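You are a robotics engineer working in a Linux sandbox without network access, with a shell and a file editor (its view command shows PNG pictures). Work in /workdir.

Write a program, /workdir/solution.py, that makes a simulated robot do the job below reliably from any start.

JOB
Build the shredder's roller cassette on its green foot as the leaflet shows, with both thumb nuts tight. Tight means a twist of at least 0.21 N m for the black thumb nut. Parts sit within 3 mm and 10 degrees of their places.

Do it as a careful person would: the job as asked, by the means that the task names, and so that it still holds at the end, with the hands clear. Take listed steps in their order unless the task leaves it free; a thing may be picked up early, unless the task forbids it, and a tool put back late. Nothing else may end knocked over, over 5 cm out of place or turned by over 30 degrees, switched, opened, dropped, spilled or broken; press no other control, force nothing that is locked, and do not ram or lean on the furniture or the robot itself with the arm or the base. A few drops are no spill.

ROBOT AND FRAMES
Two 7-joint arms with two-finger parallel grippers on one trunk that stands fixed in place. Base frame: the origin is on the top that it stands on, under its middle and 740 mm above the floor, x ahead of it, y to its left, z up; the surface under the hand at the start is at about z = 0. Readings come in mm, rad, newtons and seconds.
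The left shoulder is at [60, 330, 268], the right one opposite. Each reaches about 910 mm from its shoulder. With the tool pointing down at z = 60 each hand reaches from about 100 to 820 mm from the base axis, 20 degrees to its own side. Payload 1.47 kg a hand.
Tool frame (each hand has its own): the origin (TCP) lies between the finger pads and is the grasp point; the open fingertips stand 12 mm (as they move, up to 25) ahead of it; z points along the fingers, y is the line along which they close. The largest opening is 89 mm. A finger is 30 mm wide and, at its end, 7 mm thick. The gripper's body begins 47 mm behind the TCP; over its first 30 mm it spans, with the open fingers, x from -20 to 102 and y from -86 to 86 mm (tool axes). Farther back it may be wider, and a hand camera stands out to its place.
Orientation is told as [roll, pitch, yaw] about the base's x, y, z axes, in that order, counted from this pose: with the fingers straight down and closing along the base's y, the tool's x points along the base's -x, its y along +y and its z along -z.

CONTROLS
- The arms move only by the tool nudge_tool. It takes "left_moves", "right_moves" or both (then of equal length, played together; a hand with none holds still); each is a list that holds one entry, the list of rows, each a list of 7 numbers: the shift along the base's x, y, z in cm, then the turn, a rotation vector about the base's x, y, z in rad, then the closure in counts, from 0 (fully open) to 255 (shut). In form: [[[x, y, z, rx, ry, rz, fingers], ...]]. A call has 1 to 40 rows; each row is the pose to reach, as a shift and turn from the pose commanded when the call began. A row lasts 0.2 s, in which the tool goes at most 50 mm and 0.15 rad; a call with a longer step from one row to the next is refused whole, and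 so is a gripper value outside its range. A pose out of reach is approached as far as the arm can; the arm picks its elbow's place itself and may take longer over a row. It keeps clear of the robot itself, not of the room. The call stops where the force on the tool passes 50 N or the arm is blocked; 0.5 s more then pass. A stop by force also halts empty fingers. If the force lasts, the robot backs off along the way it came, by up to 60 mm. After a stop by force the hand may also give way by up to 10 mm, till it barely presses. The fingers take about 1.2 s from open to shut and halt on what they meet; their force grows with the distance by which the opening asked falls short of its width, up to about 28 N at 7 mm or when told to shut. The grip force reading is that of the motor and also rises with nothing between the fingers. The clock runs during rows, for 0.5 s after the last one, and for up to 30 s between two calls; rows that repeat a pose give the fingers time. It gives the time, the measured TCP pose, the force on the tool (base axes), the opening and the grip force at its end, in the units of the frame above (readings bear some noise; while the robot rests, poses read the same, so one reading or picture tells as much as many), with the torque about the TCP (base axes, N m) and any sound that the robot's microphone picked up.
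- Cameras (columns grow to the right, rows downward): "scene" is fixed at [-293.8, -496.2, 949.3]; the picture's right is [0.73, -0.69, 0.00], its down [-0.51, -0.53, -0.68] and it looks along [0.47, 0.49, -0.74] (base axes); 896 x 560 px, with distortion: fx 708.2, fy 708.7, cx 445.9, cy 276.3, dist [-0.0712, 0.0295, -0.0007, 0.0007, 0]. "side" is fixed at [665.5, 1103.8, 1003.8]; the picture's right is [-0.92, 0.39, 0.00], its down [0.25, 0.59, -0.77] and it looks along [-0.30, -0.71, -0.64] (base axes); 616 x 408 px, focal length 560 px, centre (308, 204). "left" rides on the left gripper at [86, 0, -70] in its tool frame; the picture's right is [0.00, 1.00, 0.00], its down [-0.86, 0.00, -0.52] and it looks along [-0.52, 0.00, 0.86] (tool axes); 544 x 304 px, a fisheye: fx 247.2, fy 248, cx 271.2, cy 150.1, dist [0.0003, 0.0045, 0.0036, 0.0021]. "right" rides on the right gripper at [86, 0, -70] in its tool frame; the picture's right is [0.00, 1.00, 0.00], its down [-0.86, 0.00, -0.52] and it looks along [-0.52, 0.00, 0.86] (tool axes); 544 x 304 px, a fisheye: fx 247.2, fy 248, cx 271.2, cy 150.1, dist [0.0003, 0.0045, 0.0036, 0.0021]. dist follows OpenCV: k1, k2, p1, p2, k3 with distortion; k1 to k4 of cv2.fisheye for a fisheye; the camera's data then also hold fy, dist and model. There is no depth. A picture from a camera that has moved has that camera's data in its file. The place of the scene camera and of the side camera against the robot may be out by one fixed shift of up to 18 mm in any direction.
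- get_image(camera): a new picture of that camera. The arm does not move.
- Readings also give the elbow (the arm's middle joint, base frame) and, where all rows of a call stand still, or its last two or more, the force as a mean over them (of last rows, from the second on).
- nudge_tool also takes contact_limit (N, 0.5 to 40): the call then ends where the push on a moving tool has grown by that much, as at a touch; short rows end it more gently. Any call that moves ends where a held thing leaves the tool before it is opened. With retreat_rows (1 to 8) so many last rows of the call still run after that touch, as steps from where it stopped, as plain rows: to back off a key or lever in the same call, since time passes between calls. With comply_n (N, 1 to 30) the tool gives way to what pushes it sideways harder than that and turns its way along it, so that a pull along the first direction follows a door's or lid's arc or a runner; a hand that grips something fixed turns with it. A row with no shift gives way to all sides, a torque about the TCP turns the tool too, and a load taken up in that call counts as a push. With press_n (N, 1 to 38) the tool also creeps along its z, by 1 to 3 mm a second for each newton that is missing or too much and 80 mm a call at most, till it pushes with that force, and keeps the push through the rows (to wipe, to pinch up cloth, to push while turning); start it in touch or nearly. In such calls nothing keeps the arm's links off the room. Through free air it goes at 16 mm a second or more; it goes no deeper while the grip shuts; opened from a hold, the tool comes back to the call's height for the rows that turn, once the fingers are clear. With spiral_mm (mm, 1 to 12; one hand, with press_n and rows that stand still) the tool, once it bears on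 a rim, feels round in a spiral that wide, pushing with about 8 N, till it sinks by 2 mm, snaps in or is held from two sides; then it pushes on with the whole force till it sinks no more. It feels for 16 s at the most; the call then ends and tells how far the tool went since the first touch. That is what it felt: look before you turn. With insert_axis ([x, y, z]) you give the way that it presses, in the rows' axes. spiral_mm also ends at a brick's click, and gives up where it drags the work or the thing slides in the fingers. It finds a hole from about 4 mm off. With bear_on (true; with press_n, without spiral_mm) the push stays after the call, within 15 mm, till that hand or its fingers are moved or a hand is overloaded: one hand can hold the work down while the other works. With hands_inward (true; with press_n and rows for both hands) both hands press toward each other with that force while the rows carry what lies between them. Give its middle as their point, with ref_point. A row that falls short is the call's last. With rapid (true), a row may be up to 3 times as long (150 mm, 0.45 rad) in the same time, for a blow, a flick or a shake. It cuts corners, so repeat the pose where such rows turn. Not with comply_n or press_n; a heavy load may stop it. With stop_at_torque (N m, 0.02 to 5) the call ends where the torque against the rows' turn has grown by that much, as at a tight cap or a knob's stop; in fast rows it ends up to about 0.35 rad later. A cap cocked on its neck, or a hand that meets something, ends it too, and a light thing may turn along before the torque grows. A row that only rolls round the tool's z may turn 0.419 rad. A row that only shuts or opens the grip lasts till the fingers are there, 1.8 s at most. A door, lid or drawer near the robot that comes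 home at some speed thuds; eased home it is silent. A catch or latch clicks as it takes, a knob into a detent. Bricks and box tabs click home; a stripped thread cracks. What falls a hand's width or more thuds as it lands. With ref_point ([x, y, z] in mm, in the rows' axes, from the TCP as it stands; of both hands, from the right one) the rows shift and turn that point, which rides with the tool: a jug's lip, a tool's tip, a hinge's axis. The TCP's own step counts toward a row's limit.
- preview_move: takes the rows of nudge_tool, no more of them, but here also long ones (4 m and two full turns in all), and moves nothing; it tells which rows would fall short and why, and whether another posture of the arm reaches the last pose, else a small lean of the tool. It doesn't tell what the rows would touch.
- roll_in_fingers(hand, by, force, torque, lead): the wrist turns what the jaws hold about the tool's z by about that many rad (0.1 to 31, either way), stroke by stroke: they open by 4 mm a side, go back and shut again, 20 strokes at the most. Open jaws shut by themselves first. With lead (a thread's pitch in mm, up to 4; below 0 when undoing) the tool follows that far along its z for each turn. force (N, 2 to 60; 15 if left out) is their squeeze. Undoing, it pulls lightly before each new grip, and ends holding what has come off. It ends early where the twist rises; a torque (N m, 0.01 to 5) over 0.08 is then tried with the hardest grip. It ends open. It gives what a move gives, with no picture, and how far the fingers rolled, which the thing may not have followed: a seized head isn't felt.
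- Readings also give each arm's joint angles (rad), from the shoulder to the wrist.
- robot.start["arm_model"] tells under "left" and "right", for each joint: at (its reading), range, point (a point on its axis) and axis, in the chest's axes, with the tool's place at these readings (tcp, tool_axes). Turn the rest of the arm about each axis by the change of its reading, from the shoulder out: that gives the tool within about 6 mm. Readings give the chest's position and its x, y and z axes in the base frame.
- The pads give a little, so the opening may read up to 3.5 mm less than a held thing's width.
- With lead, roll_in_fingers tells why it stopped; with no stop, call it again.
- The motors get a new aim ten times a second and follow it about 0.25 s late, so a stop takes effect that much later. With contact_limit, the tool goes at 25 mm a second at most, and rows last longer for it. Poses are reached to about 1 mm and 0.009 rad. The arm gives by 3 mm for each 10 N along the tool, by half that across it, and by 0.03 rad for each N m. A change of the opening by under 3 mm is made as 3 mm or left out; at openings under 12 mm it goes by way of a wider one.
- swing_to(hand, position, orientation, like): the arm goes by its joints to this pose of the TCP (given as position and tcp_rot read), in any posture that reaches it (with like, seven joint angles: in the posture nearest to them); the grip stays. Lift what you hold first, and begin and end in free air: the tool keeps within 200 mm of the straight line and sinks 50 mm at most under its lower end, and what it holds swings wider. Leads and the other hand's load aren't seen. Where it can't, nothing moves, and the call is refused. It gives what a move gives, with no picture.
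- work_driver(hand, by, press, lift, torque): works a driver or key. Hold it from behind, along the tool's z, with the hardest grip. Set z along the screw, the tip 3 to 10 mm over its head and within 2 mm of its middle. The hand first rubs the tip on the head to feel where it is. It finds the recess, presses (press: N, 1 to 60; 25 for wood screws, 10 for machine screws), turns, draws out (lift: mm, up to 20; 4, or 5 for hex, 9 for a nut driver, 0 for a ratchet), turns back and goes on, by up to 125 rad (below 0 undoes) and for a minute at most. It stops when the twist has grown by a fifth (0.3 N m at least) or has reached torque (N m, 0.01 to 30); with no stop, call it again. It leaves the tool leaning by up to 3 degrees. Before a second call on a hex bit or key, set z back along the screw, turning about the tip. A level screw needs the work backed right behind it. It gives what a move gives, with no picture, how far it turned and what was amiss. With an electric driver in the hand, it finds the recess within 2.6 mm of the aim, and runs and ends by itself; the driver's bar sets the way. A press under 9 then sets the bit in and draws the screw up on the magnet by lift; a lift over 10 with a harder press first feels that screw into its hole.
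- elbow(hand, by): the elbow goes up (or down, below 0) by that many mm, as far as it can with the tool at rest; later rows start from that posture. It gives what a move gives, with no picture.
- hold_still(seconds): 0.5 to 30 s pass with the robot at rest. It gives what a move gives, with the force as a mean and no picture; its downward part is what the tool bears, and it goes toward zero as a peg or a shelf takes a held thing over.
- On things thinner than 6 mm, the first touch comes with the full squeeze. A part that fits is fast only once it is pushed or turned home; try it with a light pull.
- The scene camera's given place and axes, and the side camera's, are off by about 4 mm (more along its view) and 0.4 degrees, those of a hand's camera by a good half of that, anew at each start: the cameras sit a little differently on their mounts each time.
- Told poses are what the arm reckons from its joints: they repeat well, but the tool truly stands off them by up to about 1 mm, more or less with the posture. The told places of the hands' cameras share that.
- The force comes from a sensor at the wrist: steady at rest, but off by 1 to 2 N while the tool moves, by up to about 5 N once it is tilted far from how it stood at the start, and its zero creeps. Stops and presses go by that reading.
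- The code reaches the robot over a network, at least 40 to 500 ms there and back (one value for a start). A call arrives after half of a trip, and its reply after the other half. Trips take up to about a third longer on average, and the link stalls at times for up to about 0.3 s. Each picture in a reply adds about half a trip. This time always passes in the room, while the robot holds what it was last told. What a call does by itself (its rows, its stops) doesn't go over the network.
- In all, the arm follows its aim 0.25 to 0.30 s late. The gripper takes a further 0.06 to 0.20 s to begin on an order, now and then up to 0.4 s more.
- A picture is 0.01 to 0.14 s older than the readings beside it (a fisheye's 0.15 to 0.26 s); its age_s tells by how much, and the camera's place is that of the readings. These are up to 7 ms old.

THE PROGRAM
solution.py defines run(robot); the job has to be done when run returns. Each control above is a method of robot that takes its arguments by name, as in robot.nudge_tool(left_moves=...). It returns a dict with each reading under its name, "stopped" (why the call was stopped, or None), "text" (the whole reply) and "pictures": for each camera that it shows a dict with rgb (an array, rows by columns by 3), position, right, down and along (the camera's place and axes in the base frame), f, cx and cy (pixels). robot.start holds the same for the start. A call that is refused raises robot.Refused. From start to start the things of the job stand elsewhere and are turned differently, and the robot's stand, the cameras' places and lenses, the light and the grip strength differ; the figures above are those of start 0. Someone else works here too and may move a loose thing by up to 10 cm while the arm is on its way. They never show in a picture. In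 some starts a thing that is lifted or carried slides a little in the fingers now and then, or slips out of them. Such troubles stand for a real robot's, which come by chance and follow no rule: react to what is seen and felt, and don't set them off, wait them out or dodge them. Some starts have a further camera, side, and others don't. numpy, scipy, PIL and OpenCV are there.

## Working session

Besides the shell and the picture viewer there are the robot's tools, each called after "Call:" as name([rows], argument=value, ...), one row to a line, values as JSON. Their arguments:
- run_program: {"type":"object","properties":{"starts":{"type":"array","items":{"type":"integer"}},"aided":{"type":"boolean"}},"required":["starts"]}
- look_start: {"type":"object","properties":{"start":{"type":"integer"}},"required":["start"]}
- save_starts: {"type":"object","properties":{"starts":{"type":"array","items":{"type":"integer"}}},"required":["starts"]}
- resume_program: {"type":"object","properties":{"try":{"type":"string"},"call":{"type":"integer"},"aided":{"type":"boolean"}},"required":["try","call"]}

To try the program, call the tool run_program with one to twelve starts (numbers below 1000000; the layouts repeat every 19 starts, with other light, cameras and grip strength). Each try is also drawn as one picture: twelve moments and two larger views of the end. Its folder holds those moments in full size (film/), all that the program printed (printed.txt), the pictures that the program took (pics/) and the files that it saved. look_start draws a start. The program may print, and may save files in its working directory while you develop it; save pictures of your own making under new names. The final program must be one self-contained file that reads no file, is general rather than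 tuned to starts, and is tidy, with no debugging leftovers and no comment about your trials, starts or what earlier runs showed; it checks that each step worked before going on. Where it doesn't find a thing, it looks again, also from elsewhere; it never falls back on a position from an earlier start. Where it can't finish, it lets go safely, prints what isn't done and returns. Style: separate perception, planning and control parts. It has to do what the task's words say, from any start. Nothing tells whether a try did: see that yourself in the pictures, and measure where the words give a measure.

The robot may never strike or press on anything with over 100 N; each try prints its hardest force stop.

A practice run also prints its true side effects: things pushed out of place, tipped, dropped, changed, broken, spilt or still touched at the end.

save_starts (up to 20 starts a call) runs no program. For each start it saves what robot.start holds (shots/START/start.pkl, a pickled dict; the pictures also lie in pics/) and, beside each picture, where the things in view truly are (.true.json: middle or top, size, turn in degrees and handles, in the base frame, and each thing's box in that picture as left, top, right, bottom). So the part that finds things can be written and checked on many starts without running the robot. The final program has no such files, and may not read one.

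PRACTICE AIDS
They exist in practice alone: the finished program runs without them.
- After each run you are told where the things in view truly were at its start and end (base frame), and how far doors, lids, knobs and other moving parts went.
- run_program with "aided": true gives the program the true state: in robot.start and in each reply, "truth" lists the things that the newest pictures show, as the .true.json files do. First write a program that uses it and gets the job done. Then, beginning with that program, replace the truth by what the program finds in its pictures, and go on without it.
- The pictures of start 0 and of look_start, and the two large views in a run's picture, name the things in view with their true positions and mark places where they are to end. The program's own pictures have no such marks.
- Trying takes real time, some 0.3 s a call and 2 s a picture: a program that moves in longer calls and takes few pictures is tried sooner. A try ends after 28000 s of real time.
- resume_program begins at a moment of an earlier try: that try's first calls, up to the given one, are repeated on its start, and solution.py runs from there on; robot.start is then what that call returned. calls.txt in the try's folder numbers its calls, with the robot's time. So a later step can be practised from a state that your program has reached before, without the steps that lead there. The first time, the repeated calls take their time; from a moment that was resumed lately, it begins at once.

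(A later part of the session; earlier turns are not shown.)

Call:
run_program(starts=[136,137,138,139,140,141,142,143,144,145,146,147], aided=false)

```text
start 136: the program ran to its end; ended at 1370 s after 677 calls; force stops 0; side effects: none; picture: runs/075_start136/film.png
truly, at the start (base frame, mm): cream gear middle [241.0, 199.0, 6.0], turned -145.0 degrees; cream gear middle [296.0, 406.0, 6.0], turned 98.0 degrees; black gear cover middle [359.0, -282.0, 4.0], turned -101.0 degrees; ribbed steel ring middle [287.0, 486.0, 6.0], turned -93.0 degrees; blue spacer middle [102.0, -208.0, 6.0], turned 48.0 degrees; ribbed steel ring middle [418.0, 227.0, 6.0], turned 43.0 degrees; blue spacer middle [162.0, -107.0, 6.0], turned 89.0 degrees; ribbed steel ring middle [99.0, 193.0, 6.0], turned -136.0 degrees; blue spacer middle [391.0, -133.0, 6.0], turned 28.0 degrees; ribbed steel ring middle [449.0, 395.0, 6.0], turned -78.0 degrees; blue spacer middle [163.0, 42.0, 6.0], turned -80.0 degrees; ribbed steel ring middle [607.0, 295.0, 6.0], turned -102.0 degrees; blue spacer middle [425.0, -18.0, 6.0], turned -156.0 degrees; green end plate middle [511.0, -323.0, 5.0], turned -96.0 degrees; bronze bush middle [192.0, 303.0, 9.0], turned 106.0 degrees; bronze bush middle [478.0, 19.0, 9.0], turned -37.0 degrees
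truly, at the end (base frame, mm): cream gear middle [330.0, 28.0, 24.0], turned -141.0 degrees; cream gear middle [330.0, 72.0, 24.0], turned 90.0 degrees; black gear cover middle [330.0, 50.0, 35.0], turned -90.0 degrees; ribbed steel ring middle [330.0, 72.0, 67.0], turned -151.0 degrees; blue spacer middle [329.0, 28.0, 89.0], turned 26.0 degrees; ribbed steel ring middle [330.0, 72.0, 45.0], turned 30.0 degrees; blue spacer middle [330.0, 72.0, 78.0], turned 89.0 degrees; ribbed steel ring middle [330.0, 72.0, 89.0], turned -149.0 degrees; blue spacer middle [330.0, 28.0, 45.0], turned 35.0 degrees; ribbed steel ring middle [330.0, 28.0, 56.0], turned -79.0 degrees; blue spacer middle [330.0, 72.0, 56.0], turned -64.0 degrees; ribbed steel ring middle [330.0, 28.0, 78.0], turned 101.0 degrees; blue spacer middle [329.0, 28.0, 67.0], turned -156.0 degrees; green end plate middle [330.0, 50.0, 101.0], turned -90.0 degrees; bronze bush middle [330.0, 28.0, 106.0], turned 78.0 degrees; bronze bush middle [330.0, 72.0, 106.0], turned -30.0 degrees
Trying again, as the fingers missed the spacer.
Trying again, as the right hand did not get where it was sent (stopped in row 5 (right hand): the held thing left the tool; the commanded pose is now the measured one).
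A thumb nut is tightened to 0.27 N m.
A thumb nut is tightened to 0.25 N m.
The cassette is built and both thumb nuts are tight.

start 137: the program ran to its end; ended at 1307 s after 701 calls; force stops 0; side effects: none; picture: runs/075_start137/film.png
truly, at the start (base frame, mm): cream gear middle [239.0, 254.0, 6.0], turned 128.0 degrees; cream gear middle [146.0, 211.0, 6.0], turned -18.0 degrees; black gear cover middle [193.0, -205.0, 4.0], turned -40.0 degrees; ribbed steel ring middle [167.0, 348.0, 6.0], turned -150.0 degrees; blue spacer middle [213.0, -400.0, 6.0], turned 78.0 degrees; ribbed steel ring middle [363.0, 214.0, 6.0], turned 33.0 degrees; blue spacer middle [477.0, 78.0, 6.0], turned 20.0 degrees; ribbed steel ring middle [224.0, 442.0, 6.0], turned -21.0 degrees; blue spacer middle [461.0, -121.0, 6.0], turned 178.0 degrees; ribbed steel ring middle [490.0, 375.0, 6.0], turned -95.0 degrees; blue spacer middle [213.0, -55.0, 6.0], turned 1.0 degrees; ribbed steel ring middle [481.0, 235.0, 6.0], turned -19.0 degrees; blue spacer middle [450.0, -255.0, 6.0], turned 43.0 degrees; green end plate middle [613.0, -162.0, 5.0], turned 127.0 degrees; bronze bush middle [423.0, 46.0, 9.0], turned -90.0 degrees; bronze bush middle [237.0, 69.0, 9.0], turned 101.0 degrees
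truly, at the end (base frame, mm): cream gear middle [330.0, 72.0, 24.0], turned 150.0 degrees; cream gear middle [330.0, 28.0, 24.0], turned 40.0 degrees; black gear cover middle [330.0, 50.0, 35.0], turned -90.0 degrees; ribbed steel ring middle [330.0, 72.0, 89.0], turned -150.0 degrees; blue spacer middle [330.0, 29.0, 89.0], turned 102.0 degrees; ribbed steel ring middle [330.0, 72.0, 45.0], turned 30.0 degrees; blue spacer middle [330.0, 72.0, 78.0], turned 108.0 degrees; ribbed steel ring middle [330.0, 28.0, 78.0], turned -82.0 degrees; blue spacer middle [330.0, 72.0, 56.0], turned 178.0 degrees; ribbed steel ring middle [330.0, 72.0, 67.0], turned 30.0 degrees; blue spacer middle [330.0, 28.0, 67.0], turned 1.0 degrees; ribbed steel ring middle [330.0, 28.0, 56.0], turned 39.0 degrees; blue spacer middle [330.0, 28.0, 45.0], turned 45.0 degrees; green end plate middle [330.0, 50.0, 101.0], turned -90.0 degrees; bronze bush middle [330.0, 72.0, 106.0], turned 0.0 degrees; bronze bush middle [330.0, 28.0, 106.0], turned 39.0 degrees
Trying again, as the right hand did not get where it was sent (stopped in row 6 (right hand): the held thing left the tool; the commanded pose is now the measured one).
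Trying again, as the right hand did not get where it was sent (stopped in row 17 (right hand): the held thing left the tool; the commanded pose is now the measured one).
A thumb nut is tightened to 0.30 N m.
A thumb nut is tightened to 0.30 N m.
The cassette is built and both thumb nuts are tight.

start 138: the program ran to its end; ended at 1532 s after 637 calls; force stops 0; side effects: none; picture: runs/075_start138/film.png
truly, at the start (base frame, mm): cream gear middle [434.0, 398.0, 6.0], turned 132.0 degrees; cream gear middle [244.0, 457.0, 6.0], turned -157.0 degrees; black gear cover middle [171.0, -43.0, 4.0], turned 6.0 degrees; ribbed steel ring middle [556.0, 412.0, 6.0], turned 172.0 degrees; blue spacer middle [479.0, -68.0, 6.0], turned 16.0 degrees; ribbed steel ring middle [392.0, -110.0, 6.0], turned -102.0 degrees; blue spacer middle [116.0, -257.0, 6.0], turned 13.0 degrees; ribbed steel ring middle [254.0, 326.0, 6.0], turned 60.0 degrees; blue spacer middle [507.0, 5.0, 6.0], turned -171.0 degrees; ribbed steel ring middle [153.0, 152.0, 6.0], turned 119.0 degrees; blue spacer middle [434.0, -221.0, 6.0], turned 122.0 degrees; ribbed steel ring middle [366.0, 235.0, 6.0], turned 134.0 degrees; blue spacer middle [378.0, -357.0, 6.0], turned -155.0 degrees; green end plate middle [551.0, -286.0, 5.0], turned 107.0 degrees; bronze bush middle [224.0, 35.0, 9.0], turned -76.0 degrees; bronze bush middle [411.0, 77.0, 9.0], turned 169.0 degrees
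truly, at the end (base frame, mm): cream gear middle [330.0, 72.0, 24.0], turned 89.0 degrees; cream gear middle [330.0, 28.0, 24.0], turned 160.0 degrees; black gear cover middle [330.0, 50.0, 35.0], turned 90.0 degrees; ribbed steel ring middle [330.0, 72.0, 67.0], turned 91.0 degrees; blue spacer middle [330.0, 72.0, 56.0], turned 14.0 degrees; ribbed steel ring middle [330.0, 72.0, 45.0], turned 30.0 degrees; ribbed steel ring middle [330.0, 72.0, 89.0], turned 30.0 degrees; blue spacer middle [331.0, 72.0, 78.0], turned -102.0 degrees; ribbed steel ring middle [330.0, 28.0, 78.0], turned 160.0 degrees; blue spacer middle [330.0, 28.0, 67.0], turned 122.0 degrees; ribbed steel ring middle [330.0, 28.0, 56.0], turned 100.0 degrees; blue spacer middle [331.0, 28.0, 45.0], turned -148.0 degrees; green end plate middle [330.0, 50.0, 101.0], turned 90.0 degrees; bronze bush middle [330.0, 72.0, 106.0], turned -105.0 degrees; bronze bush middle [330.0, 28.0, 106.0], turned -101.0 degrees; black thumb nut middle [330.0, 125.0, 115.0], turned 73.0 degrees
Trying again, as the ring is no longer where it was.
A thumb nut is tightened to 0.25 N m.
A thumb nut is tightened to 0.30 N m.
The cassette is built and both thumb nuts are tight.

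start 139: the program ran to its end; ended at 1279 s after 583 calls; force stops 0; side effects: none; picture: runs/075_start139/film.png
truly, at the start (base frame, mm): cream gear middle [475.0, 154.0, 6.0], turned -90.0 degrees; cream gear middle [275.0, 199.0, 6.0], turned 132.0 degrees; black gear cover middle [235.0, -235.0, 4.0], turned 51.0 degrees; ribbed steel ring middle [186.0, 308.0, 6.0], turned -166.0 degrees; blue spacer middle [565.0, -234.0, 6.0], turned -116.0 degrees; ribbed steel ring middle [158.0, 27.0, 6.0], turned -97.0 degrees; blue spacer middle [435.0, -14.0, 6.0], turned 9.0 degrees; ribbed steel ring middle [370.0, 220.0, 6.0], turned -85.0 degrees; blue spacer middle [506.0, -60.0, 6.0], turned 18.0 degrees; ribbed steel ring middle [568.0, 410.0, 6.0], turned 112.0 degrees; blue spacer middle [239.0, -18.0, 6.0], turned -4.0 degrees; ribbed steel ring middle [389.0, 373.0, 6.0], turned 66.0 degrees; blue spacer middle [562.0, -302.0, 6.0], turned 146.0 degrees; green end plate middle [429.0, -158.0, 5.0], turned -98.0 degrees; bronze bush middle [302.0, 372.0, 9.0], turned 130.0 degrees; bronze bush middle [179.0, 432.0, 9.0], turned 111.0 degrees
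truly, at the end (base frame, mm): cream gear middle [330.0, 28.0, 24.0], turned -79.0 degrees; cream gear middle [330.0, 72.0, 24.0], turned 151.0 degrees; black gear cover middle [330.0, 50.0, 35.0], turned 90.0 degrees; ribbed steel ring middle [330.0, 72.0, 89.0], turned 150.0 degrees; blue spacer middle [330.0, 72.0, 78.0], turned -41.0 degrees; ribbed steel ring middle [330.0, 72.0, 45.0], turned -29.0 degrees; blue spacer middle [330.0, 72.0, 56.0], turned -6.0 degrees; ribbed steel ring middle [330.0, 28.0, 78.0], turned -79.0 degrees; blue spacer middle [330.0, 28.0, 89.0], turned 62.0 degrees; ribbed steel ring middle [330.0, 72.0, 67.0], turned 30.0 degrees; blue spacer middle [330.0, 28.0, 67.0], turned -2.0 degrees; ribbed steel ring middle [330.0, 28.0, 56.0], turned 40.0 degrees; blue spacer middle [330.0, 28.0, 45.0], turned 148.0 degrees; green end plate middle [330.0, 50.0, 101.0], turned -90.0 degrees; bronze bush middle [330.0, 72.0, 106.0], turned 115.0 degrees; bronze bush middle [330.0, 28.0, 106.0], turned 65.0 degrees
A thumb nut is tightened to 0.27 N m.
A thumb nut is tightened to 0.30 N m.
The cassette is built and both thumb nuts are tight.

start 140: the program ran to its end; ended at 1392 s after 683 calls; force stops 0; side effects: none; picture: runs/075_start140/film.png
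truly, at the start (base frame, mm): cream gear middle [447.0, 406.0, 6.0], turned 132.0 degrees; cream gear middle [652.0, 267.0, 6.0], turned 133.0 degrees; black gear cover middle [11.0, 174.0, 4.0], turned 141.0 degrees; ribbed steel ring middle [488.0, 582.0, 6.0], turned 61.0 degrees; blue spacer middle [56.0, -101.0, 6.0], turned -13.0 degrees; ribbed steel ring middle [312.0, 534.0, 6.0], turned -35.0 degrees; blue spacer middle [218.0, 295.0, 6.0], turned 121.0 degrees; ribbed steel ring middle [610.0, 395.0, 6.0], turned 94.0 degrees; blue spacer middle [158.0, 166.0, 6.0], turned -92.0 degrees; ribbed steel ring middle [642.0, 553.0, 6.0], turned -98.0 degrees; blue spacer middle [200.0, 119.0, 6.0], turned -63.0 degrees; ribbed steel ring middle [283.0, 351.0, 6.0], turned 160.0 degrees; blue spacer middle [131.0, -2.0, 6.0], turned 134.0 degrees; green end plate middle [240.0, -176.0, 5.0], turned -44.0 degrees; bronze bush middle [559.0, 442.0, 9.0], turned 121.0 degrees; bronze bush middle [371.0, 387.0, 9.0], turned 166.0 degrees
truly, at the end (base frame, mm): cream gear middle [355.0, 242.0, 24.0], turned 105.0 degrees; cream gear middle [324.0, 211.0, 24.0], turned 175.0 degrees; black gear cover middle [339.0, 226.0, 35.0], turned -135.0 degrees; ribbed steel ring middle [355.0, 242.0, 45.0], turned 46.0 degrees; blue spacer middle [355.0, 242.0, 56.0], turned 76.0 degrees; ribbed steel ring middle [324.0, 211.0, 56.0], turned -6.0 degrees; blue spacer middle [324.0, 211.0, 89.0], turned 165.0 degrees; ribbed steel ring middle [355.0, 242.0, 67.0], turned 165.0 degrees; blue spacer middle [324.0, 211.0, 67.0], turned -63.0 degrees; ribbed steel ring middle [355.0, 242.0, 89.0], turned -72.0 degrees; blue spacer middle [324.0, 210.0, 45.0], turned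 11.0 degrees; ribbed steel ring middle [324.0, 211.0, 78.0], turned 175.0 degrees; green end plate middle [340.0, 226.0, 101.0], turned -135.0 degrees; bronze bush middle [355.0, 242.0, 106.0], turned 121.0 degrees; bronze bush middle [324.0, 211.0, 106.0], turned 151.0 degrees; black thumb nut middle [286.0, 173.0, 115.0], turned 171.0 degrees
Trying again, as the fingers missed the gear.
Trying again, as the left hand did not get where it was sent (stopped in row 14 (left hand): the held thing left the tool; the commanded pose is now the measured one).
A thumb nut is tightened to 0.27 N m.
A thumb nut is tightened to 0.25 N m.
The cassette is built and both thumb nuts are tight.

start 141: the program ran to its end; ended at 1128 s after 571 calls; force stops 0; side effects: none; picture: runs/075_start141/film.png
truly, at the start (base frame, mm): cream gear middle [463.0, 191.0, 6.0], turned -17.0 degrees; cream gear middle [258.0, 331.0, 6.0], turned -110.0 degrees; black gear cover middle [313.0, -122.0, 4.0], turned -95.0 degrees; ribbed steel ring middle [127.0, 435.0, 6.0], turned -91.0 degrees; blue spacer middle [179.0, 0.0, 6.0], turned -78.0 degrees; ribbed steel ring middle [210.0, 113.0, 6.0], turned 114.0 degrees; blue spacer middle [449.0, 12.0, 6.0], turned 81.0 degrees; ribbed steel ring middle [358.0, 297.0, 6.0], turned -107.0 degrees; blue spacer middle [125.0, 21.0, 6.0], turned 21.0 degrees; ribbed steel ring middle [313.0, 438.0, 6.0], turned -107.0 degrees; blue spacer middle [523.0, -32.0, 6.0], turned 80.0 degrees; ribbed steel ring middle [467.0, 351.0, 6.0], turned 17.0 degrees; blue spacer middle [333.0, -256.0, 6.0], turned 46.0 degrees; green end plate middle [562.0, -165.0, 5.0], turned 90.0 degrees; bronze bush middle [252.0,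 205.0, 9.0], turned -148.0 degrees; bronze bush middle [516.0, 477.0, 9.0], turned 89.0 degrees
truly, at the end (base frame, mm): cream gear middle [330.0, 122.0, 24.0], turned -30.0 degrees; cream gear middle [330.0, 78.0, 24.0], turned -140.0 degrees; black gear cover middle [330.0, 100.0, 35.0], turned -90.0 degrees; ribbed steel ring middle [330.0, 122.0, 89.0], turned -150.0 degrees; blue spacer middle [330.0, 122.0, 56.0], turned -138.0 degrees; ribbed steel ring middle [330.0, 122.0, 67.0], turned 89.0 degrees; blue spacer middle [330.0, 78.0, 45.0], turned 80.0 degrees; ribbed steel ring middle [330.0, 78.0, 56.0], turned -139.0 degrees; blue spacer middle [330.0, 78.0, 89.0], turned 29.0 degrees; ribbed steel ring middle [330.0, 122.0, 45.0], turned -154.0 degrees; blue spacer middle [330.0, 122.0, 78.0], turned 140.0 degrees; ribbed steel ring middle [330.0, 78.0, 78.0], turned -20.0 degrees; blue spacer middle [330.0, 78.0, 67.0], turned 46.0 degrees; green end plate middle [330.0, 100.0, 101.0], turned 90.0 degrees; bronze bush middle [330.0, 78.0, 106.0], turned 1.0 degrees; bronze bush middle [330.0, 122.0, 106.0], turned 0.0 degrees
A thumb nut is tightened to 0.27 N m.
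A thumb nut is tightened to 0.30 N m.
The cassette is built and both thumb nuts are tight.

start 142: the program ran to its end; ended at 1395 s after 611 calls; force stops 0; side effects: none; picture: runs/075_start142/film.png
truly, at the start (base frame, mm): cream gear middle [424.0, 57.0, 6.0], turned 40.0 degrees; cream gear middle [408.0, 169.0, 6.0], turned -82.0 degrees; black gear cover middle [247.0, -298.0, 4.0], turned -46.0 degrees; ribbed steel ring middle [187.0, 122.0, 6.0], turned 114.0 degrees; blue spacer middle [424.0, -42.0, 6.0], turned -99.0 degrees; ribbed steel ring middle [406.0, 434.0, 6.0], turned 98.0 degrees; blue spacer middle [447.0, -373.0, 6.0], turned 28.0 degrees; ribbed steel ring middle [488.0, 145.0, 6.0], turned -109.0 degrees; blue spacer middle [185.0, -161.0, 6.0], turned -123.0 degrees; ribbed steel ring middle [199.0, 293.0, 6.0], turned 37.0 degrees; blue spacer middle [488.0, -43.0, 6.0], turned -7.0 degrees; ribbed steel ring middle [501.0, 311.0, 6.0], turned 29.0 degrees; blue spacer middle [390.0, -350.0, 6.0], turned 134.0 degrees; green end plate middle [565.0, -227.0, 5.0], turned -55.0 degrees; bronze bush middle [345.0, 269.0, 9.0], turned -175.0 degrees; bronze bush middle [227.0, 218.0, 9.0], turned -38.0 degrees
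truly, at the end (base frame, mm): cream gear middle [330.0, 28.0, 24.0], turned -20.0 degrees; cream gear middle [330.0, 72.0, 24.0], turned -150.0 degrees; black gear cover middle [330.0, 50.0, 35.0], turned 90.0 degrees; ribbed steel ring middle [330.0, 72.0, 45.0], turned 91.0 degrees; blue spacer middle [330.0, 28.0, 45.0], turned -107.0 degrees; ribbed steel ring middle [330.0, 28.0, 56.0], turned 101.0 degrees; blue spacer middle [330.0, 72.0, 56.0], turned 134.0 degrees; ribbed steel ring middle [330.0, 28.0, 78.0], turned -81.0 degrees; blue spacer middle [330.0, 28.0, 89.0], turned -161.0 degrees; ribbed steel ring middle [330.0, 72.0, 89.0], turned 30.0 degrees; blue spacer middle [330.0, 73.0, 78.0], turned 53.0 degrees; ribbed steel ring middle [330.0, 72.0, 67.0], turned 29.0 degrees; blue spacer middle [330.0, 28.0, 67.0], turned 149.0 degrees; green end plate middle [330.0, 50.0, 101.0], turned -90.0 degrees; bronze bush middle [330.0, 72.0, 106.0], turned 138.0 degrees; bronze bush middle [330.0, 28.0, 106.0], turned -33.0 degrees
A thumb nut is tightened to 0.25 N m.
A thumb nut is tightened to 0.30 N m.
The cassette is built and both thumb nuts are tight.

start 143: the program ran to its end; ended at 1200 s after 593 calls; force stops 0; side effects: none; picture: runs/075_start143/film.png
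truly, at the start (base frame, mm): cream gear middle [151.0, 70.0, 6.0], turned 124.0 degrees; cream gear middle [229.0, 359.0, 6.0], turned 5.0 degrees; black gear cover middle [201.0, -104.0, 4.0], turned -119.0 degrees; ribbed steel ring middle [155.0, 205.0, 6.0], turned 115.0 degrees; blue spacer middle [219.0, -277.0, 6.0], turned 132.0 degrees; ribbed steel ring middle [338.0, 331.0, 6.0], turned -165.0 degrees; blue spacer middle [378.0, 248.0, 6.0], turned 159.0 degrees; ribbed steel ring middle [448.0, 239.0, 6.0], turned -72.0 degrees; blue spacer middle [235.0, -342.0, 6.0], turned -123.0 degrees; ribbed steel ring middle [301.0, 465.0, 6.0], turned -144.0 degrees; blue spacer middle [380.0, 83.0, 6.0], turned -116.0 degrees; ribbed steel ring middle [171.0, 528.0, 6.0], turned 152.0 degrees; blue spacer middle [327.0, -134.0, 6.0], turned -85.0 degrees; green end plate middle [410.0, -173.0, 5.0], turned 75.0 degrees; bronze bush middle [412.0, 148.0, 9.0], turned -176.0 degrees; bronze bush middle [474.0, 49.0, 9.0], turned 146.0 degrees
truly, at the end (base frame, mm): cream gear middle [280.0, 172.0, 24.0], turned 149.0 degrees; cream gear middle [280.0, 128.0, 24.0], turned -20.0 degrees; black gear cover middle [280.0, 150.0, 35.0], turned -90.0 degrees; ribbed steel ring middle [280.0, 172.0, 89.0], turned -150.0 degrees; ribbed steel ring middle [280.0, 128.0, 56.0], turned 160.0 degrees; blue spacer middle [279.0, 128.0, 67.0], turned 119.0 degrees; ribbed steel ring middle [280.0, 128.0, 78.0], turned -20.0 degrees; ribbed steel ring middle [280.0, 172.0, 45.0], turned 150.0 degrees; blue spacer middle [280.0, 172.0, 56.0], turned -123.0 degrees; ribbed steel ring middle [280.0, 172.0, 67.0], turned 91.0 degrees; blue spacer middle [280.0, 127.0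, 45.0], turned -83.0 degrees; green end plate middle [280.0, 150.0, 101.0], turned 90.0 degrees; bronze bush middle [280.0, 172.0, 106.0], turned 140.0 degrees; bronze bush middle [280.0, 128.0, 106.0], turned -163.0 degrees; black thumb nut middle [280.0, 75.0, 115.0], turned 118.0 degrees; black thumb nut middle [280.0, 225.0, 115.0], turned 81.0 degrees
A thumb nut is tightened to 0.30 N m.
A thumb nut is tightened to 0.30 N m.
The cassette is built and both thumb nuts are tight.

start 144: the program ran to its end; ended at 1339 s after 705 calls; force stops 0; side effects: none; picture: runs/075_start144/film.png
truly, at the start (base frame, mm): cream gear middle [271.0, -39.0, 6.0], turned 114.0 degrees; cream gear middle [135.0, -163.0, 6.0], turned 34.0 degrees; black gear cover middle [175.0, -514.0, 4.0], turned 28.0 degrees; ribbed steel ring middle [139.0, -5.0, 6.0], turned 100.0 degrees; blue spacer middle [487.0, -200.0, 6.0], turned -95.0 degrees; ribbed steel ring middle [456.0, -347.0, 6.0], turned -172.0 degrees; blue spacer middle [179.0, -267.0, 6.0], turned 87.0 degrees; ribbed steel ring middle [235.0, 66.0, 6.0], turned 78.0 degrees; blue spacer middle [336.0, -616.0, 6.0], turned -77.0 degrees; ribbed steel ring middle [367.0, 69.0, 6.0], turned -13.0 degrees; blue spacer middle [280.0, -678.0, 6.0], turned 103.0 degrees; ribbed steel ring middle [612.0, 40.0, 6.0], turned -172.0 degrees; blue spacer middle [167.0, -347.0, 6.0], turned 34.0 degrees; green end plate middle [459.0, -592.0, 5.0], turned -108.0 degrees; bronze bush middle [334.0, -505.0, 9.0], turned -150.0 degrees; bronze bush middle [442.0, -38.0, 9.0], turned 74.0 degrees
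truly, at the end (base frame, mm): cream gear middle [330.0, -228.0, 24.0], turned 151.0 degrees; cream gear middle [330.0, -272.0, 24.0], turned 38.0 degrees; black gear cover middle [330.0, -250.0, 35.0], turned 90.0 degrees; ribbed steel ring middle [330.0, -228.0, 89.0], turned -149.0 degrees; blue spacer middle [330.0, -272.0, 67.0], turned -94.0 degrees; ribbed steel ring middle [330.0, -272.0, 56.0], turned 162.0 degrees; blue spacer middle [330.0, -228.0, 78.0], turned 106.0 degrees; ribbed steel ring middle [330.0, -228.0, 67.0], turned 91.0 degrees; blue spacer middle [330.0, -272.0, 45.0], turned 4.0 degrees; ribbed steel ring middle [330.0, -228.0, 45.0], turned -31.0 degrees; blue spacer middle [330.0, -228.0, 56.0], turned 179.0 degrees; ribbed steel ring middle [330.0, -272.0, 78.0], turned -139.0 degrees; blue spacer middle [330.0, -271.0, 89.0], turned 48.0 degrees; green end plate middle [330.0, -250.0, 101.0], turned -90.0 degrees; bronze bush middle [330.0, -272.0, 106.0], turned -120.0 degrees; bronze bush middle [330.0, -228.0, 106.0], turned 74.0 degrees
Trying again, as the fingers missed the gear.
Trying again, as the right hand did not get where it was sent (stopped in row 11 (right hand): the held thing left the tool; the commanded pose is now the measured one).
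A thumb nut is tightened to 0.27 N m.
Trying again, as the right hand did not get where it was sent (stopped in row 9 (right hand): the held thing left the tool; the commanded pose is now the measured one).
A thumb nut is tightened to 0.30 N m.
The cassette is built and both thumb nuts are tight.

start 145: the program ran to its end; ended at 1735 s after 866 calls; force stops 0; side effects: none; picture: runs/075_start145/film.png
truly, at the start (base frame, mm): cream gear middle [498.0, 121.0, 6.0], turned -84.0 degrees; cream gear middle [251.0, 391.0, 6.0], turned 151.0 degrees; black gear cover middle [137.0, -132.0, 4.0], turned -103.0 degrees; ribbed steel ring middle [404.0, 423.0, 6.0], turned -82.0 degrees; blue spacer middle [227.0, -1.0, 6.0], turned 167.0 degrees; ribbed steel ring middle [94.0, 228.0, 6.0], turned 54.0 degrees; blue spacer middle [261.0, -257.0, 6.0], turned -159.0 degrees; ribbed steel ring middle [556.0, 410.0, 6.0], turned -81.0 degrees; blue spacer middle [368.0, -384.0, 6.0], turned -158.0 degrees; ribbed steel ring middle [234.0, 247.0, 6.0], turned 104.0 degrees; blue spacer middle [288.0, -314.0, 6.0], turned 138.0 degrees; ribbed steel ring middle [417.0, 270.0, 6.0], turned 125.0 degrees; blue spacer middle [401.0, -216.0, 6.0], turned 63.0 degrees; green end plate middle [457.0, -83.0, 5.0], turned 61.0 degrees; bronze bush middle [422.0, 102.0, 9.0], turned 30.0 degrees; bronze bush middle [302.0, -111.0, 9.0], turned 90.0 degrees
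truly, at the end (base frame, mm): cream gear middle [330.0, 28.0, 24.0], turned -81.0 degrees; cream gear middle [330.0, 72.0, 24.0], turned 149.0 degrees; black gear cover middle [330.0, 50.0, 35.0], turned -90.0 degrees; ribbed steel ring middle [330.0, 72.0, 67.0], turned -89.0 degrees; blue spacer middle [331.0, 28.0, 45.0], turned 166.0 degrees; ribbed steel ring middle [330.0, 72.0, 89.0], turned 29.0 degrees; blue spacer middle [330.0, 29.0, 89.0], turned -158.0 degrees; ribbed steel ring middle [330.0, 28.0, 56.0], turned -79.0 degrees; blue spacer middle [330.0, 72.0, 56.0], turned -142.0 degrees; ribbed steel ring middle [330.0, 28.0, 78.0], turned 102.0 degrees; blue spacer middle [330.0, 28.0, 67.0], turned 137.0 degrees; ribbed steel ring middle [330.0, 72.0, 45.0], turned 90.0 degrees; blue spacer middle [330.0, 72.0, 78.0], turned 62.0 degrees; green end plate middle [330.0, 50.0, 101.0], turned 90.0 degrees; bronze bush middle [330.0, 28.0, 106.0], turned 91.0 degrees; bronze bush middle [330.0, 72.0, 106.0], turned 60.0 degrees
Trying again, as the fingers missed the gear.
Trying again, as the left hand did not get where it was sent (stopped in row 10 (left hand): the held thing left the tool; the commanded pose is now the measured one).
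Trying again, as the right hand did not get where it was sent (stopped in row 6 (right hand): the held thing left the tool; the commanded pose is now the measured one).
Trying again, as the left hand did not get where it was sent (stopped in row 6 (left hand): the held thing left the tool; the commanded pose is now the measured one).
Trying again, as the left hand did not get where it was sent (stopped in row 15 (left hand): the held thing left the tool; the commanded pose is now the measured one).
A thumb nut is tightened to 0.25 N m.
A thumb nut is tightened to 0.24 N m.
The cassette is built and both thumb nuts are tight.

start 146: the program ran to its end; ended at 1140 s after 577 calls; force stops 0; side effects: none; picture: runs/075_start146/film.png
truly, at the start (base frame, mm): cream gear middle [446.0, 66.0, 6.0], turned -172.0 degrees; cream gear middle [152.0, 454.0, 6.0], turned -161.0 degrees; black gear cover middle [111.0, -73.0, 4.0], turned 94.0 degrees; ribbed steel ring middle [304.0, 293.0, 6.0], turned -122.0 degrees; blue spacer middle [510.0, -372.0, 6.0], turned 26.0 degrees; ribbed steel ring middle [219.0, 150.0, 6.0], turned -20.0 degrees; blue spacer middle [324.0, -330.0, 6.0], turned -68.0 degrees; ribbed steel ring middle [230.0, 26.0, 6.0], turned 136.0 degrees; blue spacer middle [517.0, -184.0, 6.0], turned -60.0 degrees; ribbed steel ring middle [353.0, 538.0, 6.0], turned 81.0 degrees; blue spacer middle [433.0, 133.0, 6.0], turned 148.0 degrees; ribbed steel ring middle [517.0, 359.0, 6.0], turned -77.0 degrees; blue spacer middle [290.0, -128.0, 6.0], turned 86.0 degrees; green end plate middle [448.0, -187.0, 5.0], turned 86.0 degrees; bronze bush middle [278.0, 440.0, 9.0], turned -170.0 degrees; bronze bush middle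 [465.0, 210.0, 9.0], turned 54.0 degrees
truly, at the end (base frame, mm): cream gear middle [330.0, 122.0, 24.0], turned -148.0 degrees; cream gear middle [330.0, 78.0, 24.0], turned 160.0 degrees; black gear cover middle [330.0, 100.0, 35.0], turned 90.0 degrees; ribbed steel ring middle [330.0, 122.0, 67.0], turned -149.0 degrees; ribbed steel ring middle [330.0, 78.0, 78.0], turned -17.0 degrees; ribbed steel ring middle [330.0, 122.0, 45.0], turned 90.0 degrees; blue spacer middle [330.0, 78.0, 89.0], turned 46.0 degrees; ribbed steel ring middle [330.0, 78.0, 56.0], turned 39.0 degrees; blue spacer middle [330.0, 122.0, 56.0], turned 148.0 degrees; ribbed steel ring middle [330.0, 122.0, 89.0], turned -91.0 degrees; blue spacer middle [329.0, 78.0, 67.0], turned 72.0 degrees; green end plate middle [330.0, 100.0, 101.0], turned 90.0 degrees; bronze bush middle [330.0, 78.0, 106.0], turned 135.0 degrees; bronze bush middle [330.0, 122.0, 106.0], turned 141.0 degrees; black thumb nut middle [330.0, 25.0, 115.0], turned -69.0 degrees; black thumb nut middle [330.0, 175.0, 115.0], turned -4.0 degrees
A thumb nut is tightened to 0.30 N m.
A thumb nut is tightened to 0.25 N m.
The cassette is built and both thumb nuts are tight.

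start 147: the program ran to its end; ended at 1268 s after 646 calls; force stops 0; side effects: none; picture: runs/075_start147/film.png
truly, at the start (base frame, mm): cream gear middle [135.0, 202.0, 6.0], turned -95.0 degrees; cream gear middle [369.0, 450.0, 6.0], turned -138.0 degrees; black gear cover middle [313.0, -76.0, 4.0], turned -79.0 degrees; ribbed steel ring middle [483.0, 284.0, 6.0], turned -80.0 degrees; blue spacer middle [110.0, 38.0, 6.0], turned -177.0 degrees; ribbed steel ring middle [315.0, 325.0, 6.0], turned 44.0 degrees; blue spacer middle [167.0, 93.0, 6.0], turned 24.0 degrees; ribbed steel ring middle [252.0, 419.0, 6.0], turned 160.0 degrees; blue spacer middle [358.0, -296.0, 6.0], turned -87.0 degrees; ribbed steel ring middle [475.0, 550.0, 6.0], turned -144.0 degrees; blue spacer middle [134.0, -146.0, 6.0], turned 4.0 degrees; ribbed steel ring middle [483.0, 463.0, 6.0], turned -3.0 degrees; blue spacer middle [229.0, -246.0, 6.0], turned -173.0 degrees; green end plate middle [561.0, -140.0, 5.0], turned 24.0 degrees; bronze bush middle [249.0, 151.0, 9.0], turned 146.0 degrees; bronze bush middle [498.0, 375.0, 9.0], turned -12.0 degrees
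truly, at the end (base frame, mm): cream gear middle [330.0, 128.0, 24.0], turned -80.0 degrees; cream gear middle [330.0, 172.0, 24.0], turned 150.0 degrees; black gear cover middle [330.0, 150.0, 35.0], turned -90.0 degrees; ribbed steel ring middle [330.0, 128.0, 78.0], turned -17.0 degrees; blue spacer middle [330.0, 128.0, 89.0], turned -158.0 degrees; ribbed steel ring middle [330.0, 172.0, 67.0], turned 30.0 degrees; blue spacer middle [331.0, 128.0, 45.0], turned 28.0 degrees; ribbed steel ring middle [330.0, 172.0, 89.0], turned 151.0 degrees; blue spacer middle [330.0, 172.0, 56.0], turned -88.0 degrees; ribbed steel ring middle [330.0, 172.0, 45.0], turned -150.0 degrees; blue spacer middle [330.0, 171.0, 78.0], turned 0.0 degrees; ribbed steel ring middle [330.0, 128.0, 56.0], turned -20.0 degrees; blue spacer middle [330.0, 128.0, 67.0], turned -175.0 degrees; green end plate middle [330.0, 150.0, 101.0], turned 90.0 degrees; bronze bush middle [330.0, 128.0, 106.0], turned -138.0 degrees; bronze bush middle [330.0, 172.0, 106.0], turned -132.0 degrees
A thumb nut is tightened to 0.27 N m.
A thumb nut is tightened to 0.27 N m.
The cassette is built and both thumb nuts are tight.
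```

```bash
cd /workdir && cmp solution.py tmp/final_v14.py && echo same && ls runs/075_start145 && ls runs/075_start145/film
```

```text
same
calls.txt
film
film.png
pics
printed.txt
solution.py
00_0s.png
01_53s.png
02_108s.png
03_164s.png
04_262s.png
05_409s.png
06_631s.png
07_824s.png
08_1017s.png
09_1192s.png
10_1477s.png
11_1735s.png
```

View /workdir/runs/075_start145/film.png

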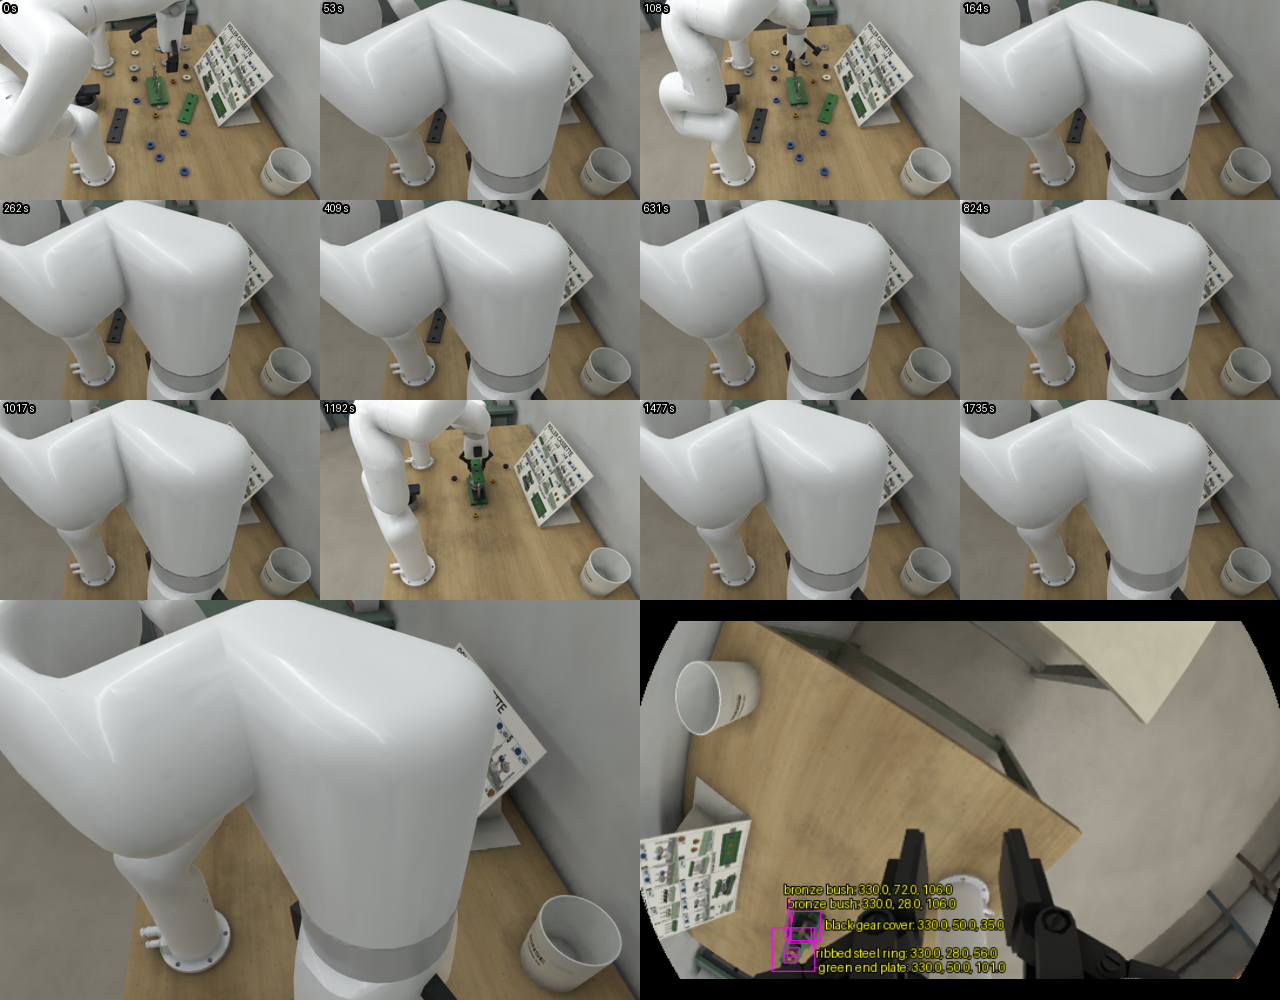

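```bash
cd /workdir && ls runs/075_start145/pics | tail -8; tail -12 runs/075_start145/calls.txt | cut -c1-220; sed -n '/^class Job/,$p' solution.py | sed -n '1,700p' | grep -n "def " 
```

```text
853_left.json
853_left.png
920_left.json
920_left.png
924_left.json
924_left.png
926_left.json
926_left.png
855 1720.7 s nudge_tool
856 1720.8 s get_image
857 1722.3 s elbow
858 1724.2 s nudge_tool
859 1724.4 s get_image
860 1726.7 s nudge_tool
861 1726.8 s get_image
862 1728.7 s nudge_tool
863 1728.9 s preview_move
864 1730.0 s nudge_tool
865 1730.2 s preview_move
866 1735.3 s nudge_tool
4:    def __init__(self, robot):
17:    def other(self, arm):
20:    def fitters(self, seat):
26:    def can_go(self, arm, way):
29:    def go(self, arm, goal):
35:    def descend(self, arm, goal):
41:    def rise(self, arm):
48:    def raise_elbow(self, arm):
56:    def try_going(self, arm, goal, margin=30):
72:    def carry(self, arm, ways):
81:    def park(self, arm):
86:    def hand_over_to(self, arm):
97:    def look(self, arm):
103:    def survey(self, arm, radius):
110:    def nearest_arm(self, spot):
116:    def look_around(self, spot):
127:    def circle(self, arm, spot):
129:        def get_to(goal):
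137:    def examine(self, kind, spots):
147:    def track_down(self, kind, spot):
153:    def gauge(self, arm):
170:    def measure_foot(self, guess):
181:    def get_to_know(self):
194:    def confirm(self, kind):
204:    def search_for(self, kind):
219:    def best_choice(self, kind, fitters):
236:    def choose(self, kind, fitters):
251:    def close_in(self, part, grasp):
273:    def grip(self, grasp, kind, place):
289:    def set_down(self, arm, taker):
299:    def take(self, kind, fitters):
324:    def measure_load(self, arm):
333:    def thread_on(self, arm, seat):
350:    def lead_down(self, arm, seat):
356:    def inspect(self, seat):
369:    def grip_on_pins(self, arm, seat, place):
373:    def touch(self, poses_for, opening, limit, part=None):
390:    def graze(self, part, side):
398:    def help_down(self, seat, place, turn):
417:    def work_down(self, seat):
432:    def wind_back(self, arm, seat, angle):
445:    def screw_down(self, arm, seat):
455:    def tighten(self, arm, seat):
470:    def come_clear(self, arm):
481:    def take_stock(self, arm, seat, threaded):
490:    def fill(self, seat, threaded=False):
514:    def review(self):
524:    def build(self):
533:    def stand_down(self):
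542:def run(robot):
```

```bash
cd /workdir && cat > dev/ends.py <<'EOF'
import sys, glob, re
from PIL import Image, ImageDraw
run = sys.argv[1]; back = int(sys.argv[2]) if len(sys.argv) > 2 else 1
dirs = sorted(glob.glob(f"runs/{run}_start*"))
W, H = 544, 304
sheet = Image.new("RGB", (3 * W, H * ((len(dirs) + 2) // 3)))
for n, d in enumerate(dirs):
    pics = sorted((p for p in glob.glob(d + "/pics/*.png") if "left" in p or "right" in p), key=lambda p: int(re.search(r"/(\d+)_\w+\.png", p).group(1)))
    im = Image.open(pics[-back]).convert("RGB").resize((W, H))
    ImageDraw.Draw(im).text((5, 5), d[5:] + " " + pics[-back].split("/")[-1], fill="yellow")
    sheet.paste(im, (n % 3 * W, n // 3 * H))
sheet.save(f"tmp/ends_{run}.png")
EOF
python3 dev/ends.py 075 1
```

```text
(no output)
```

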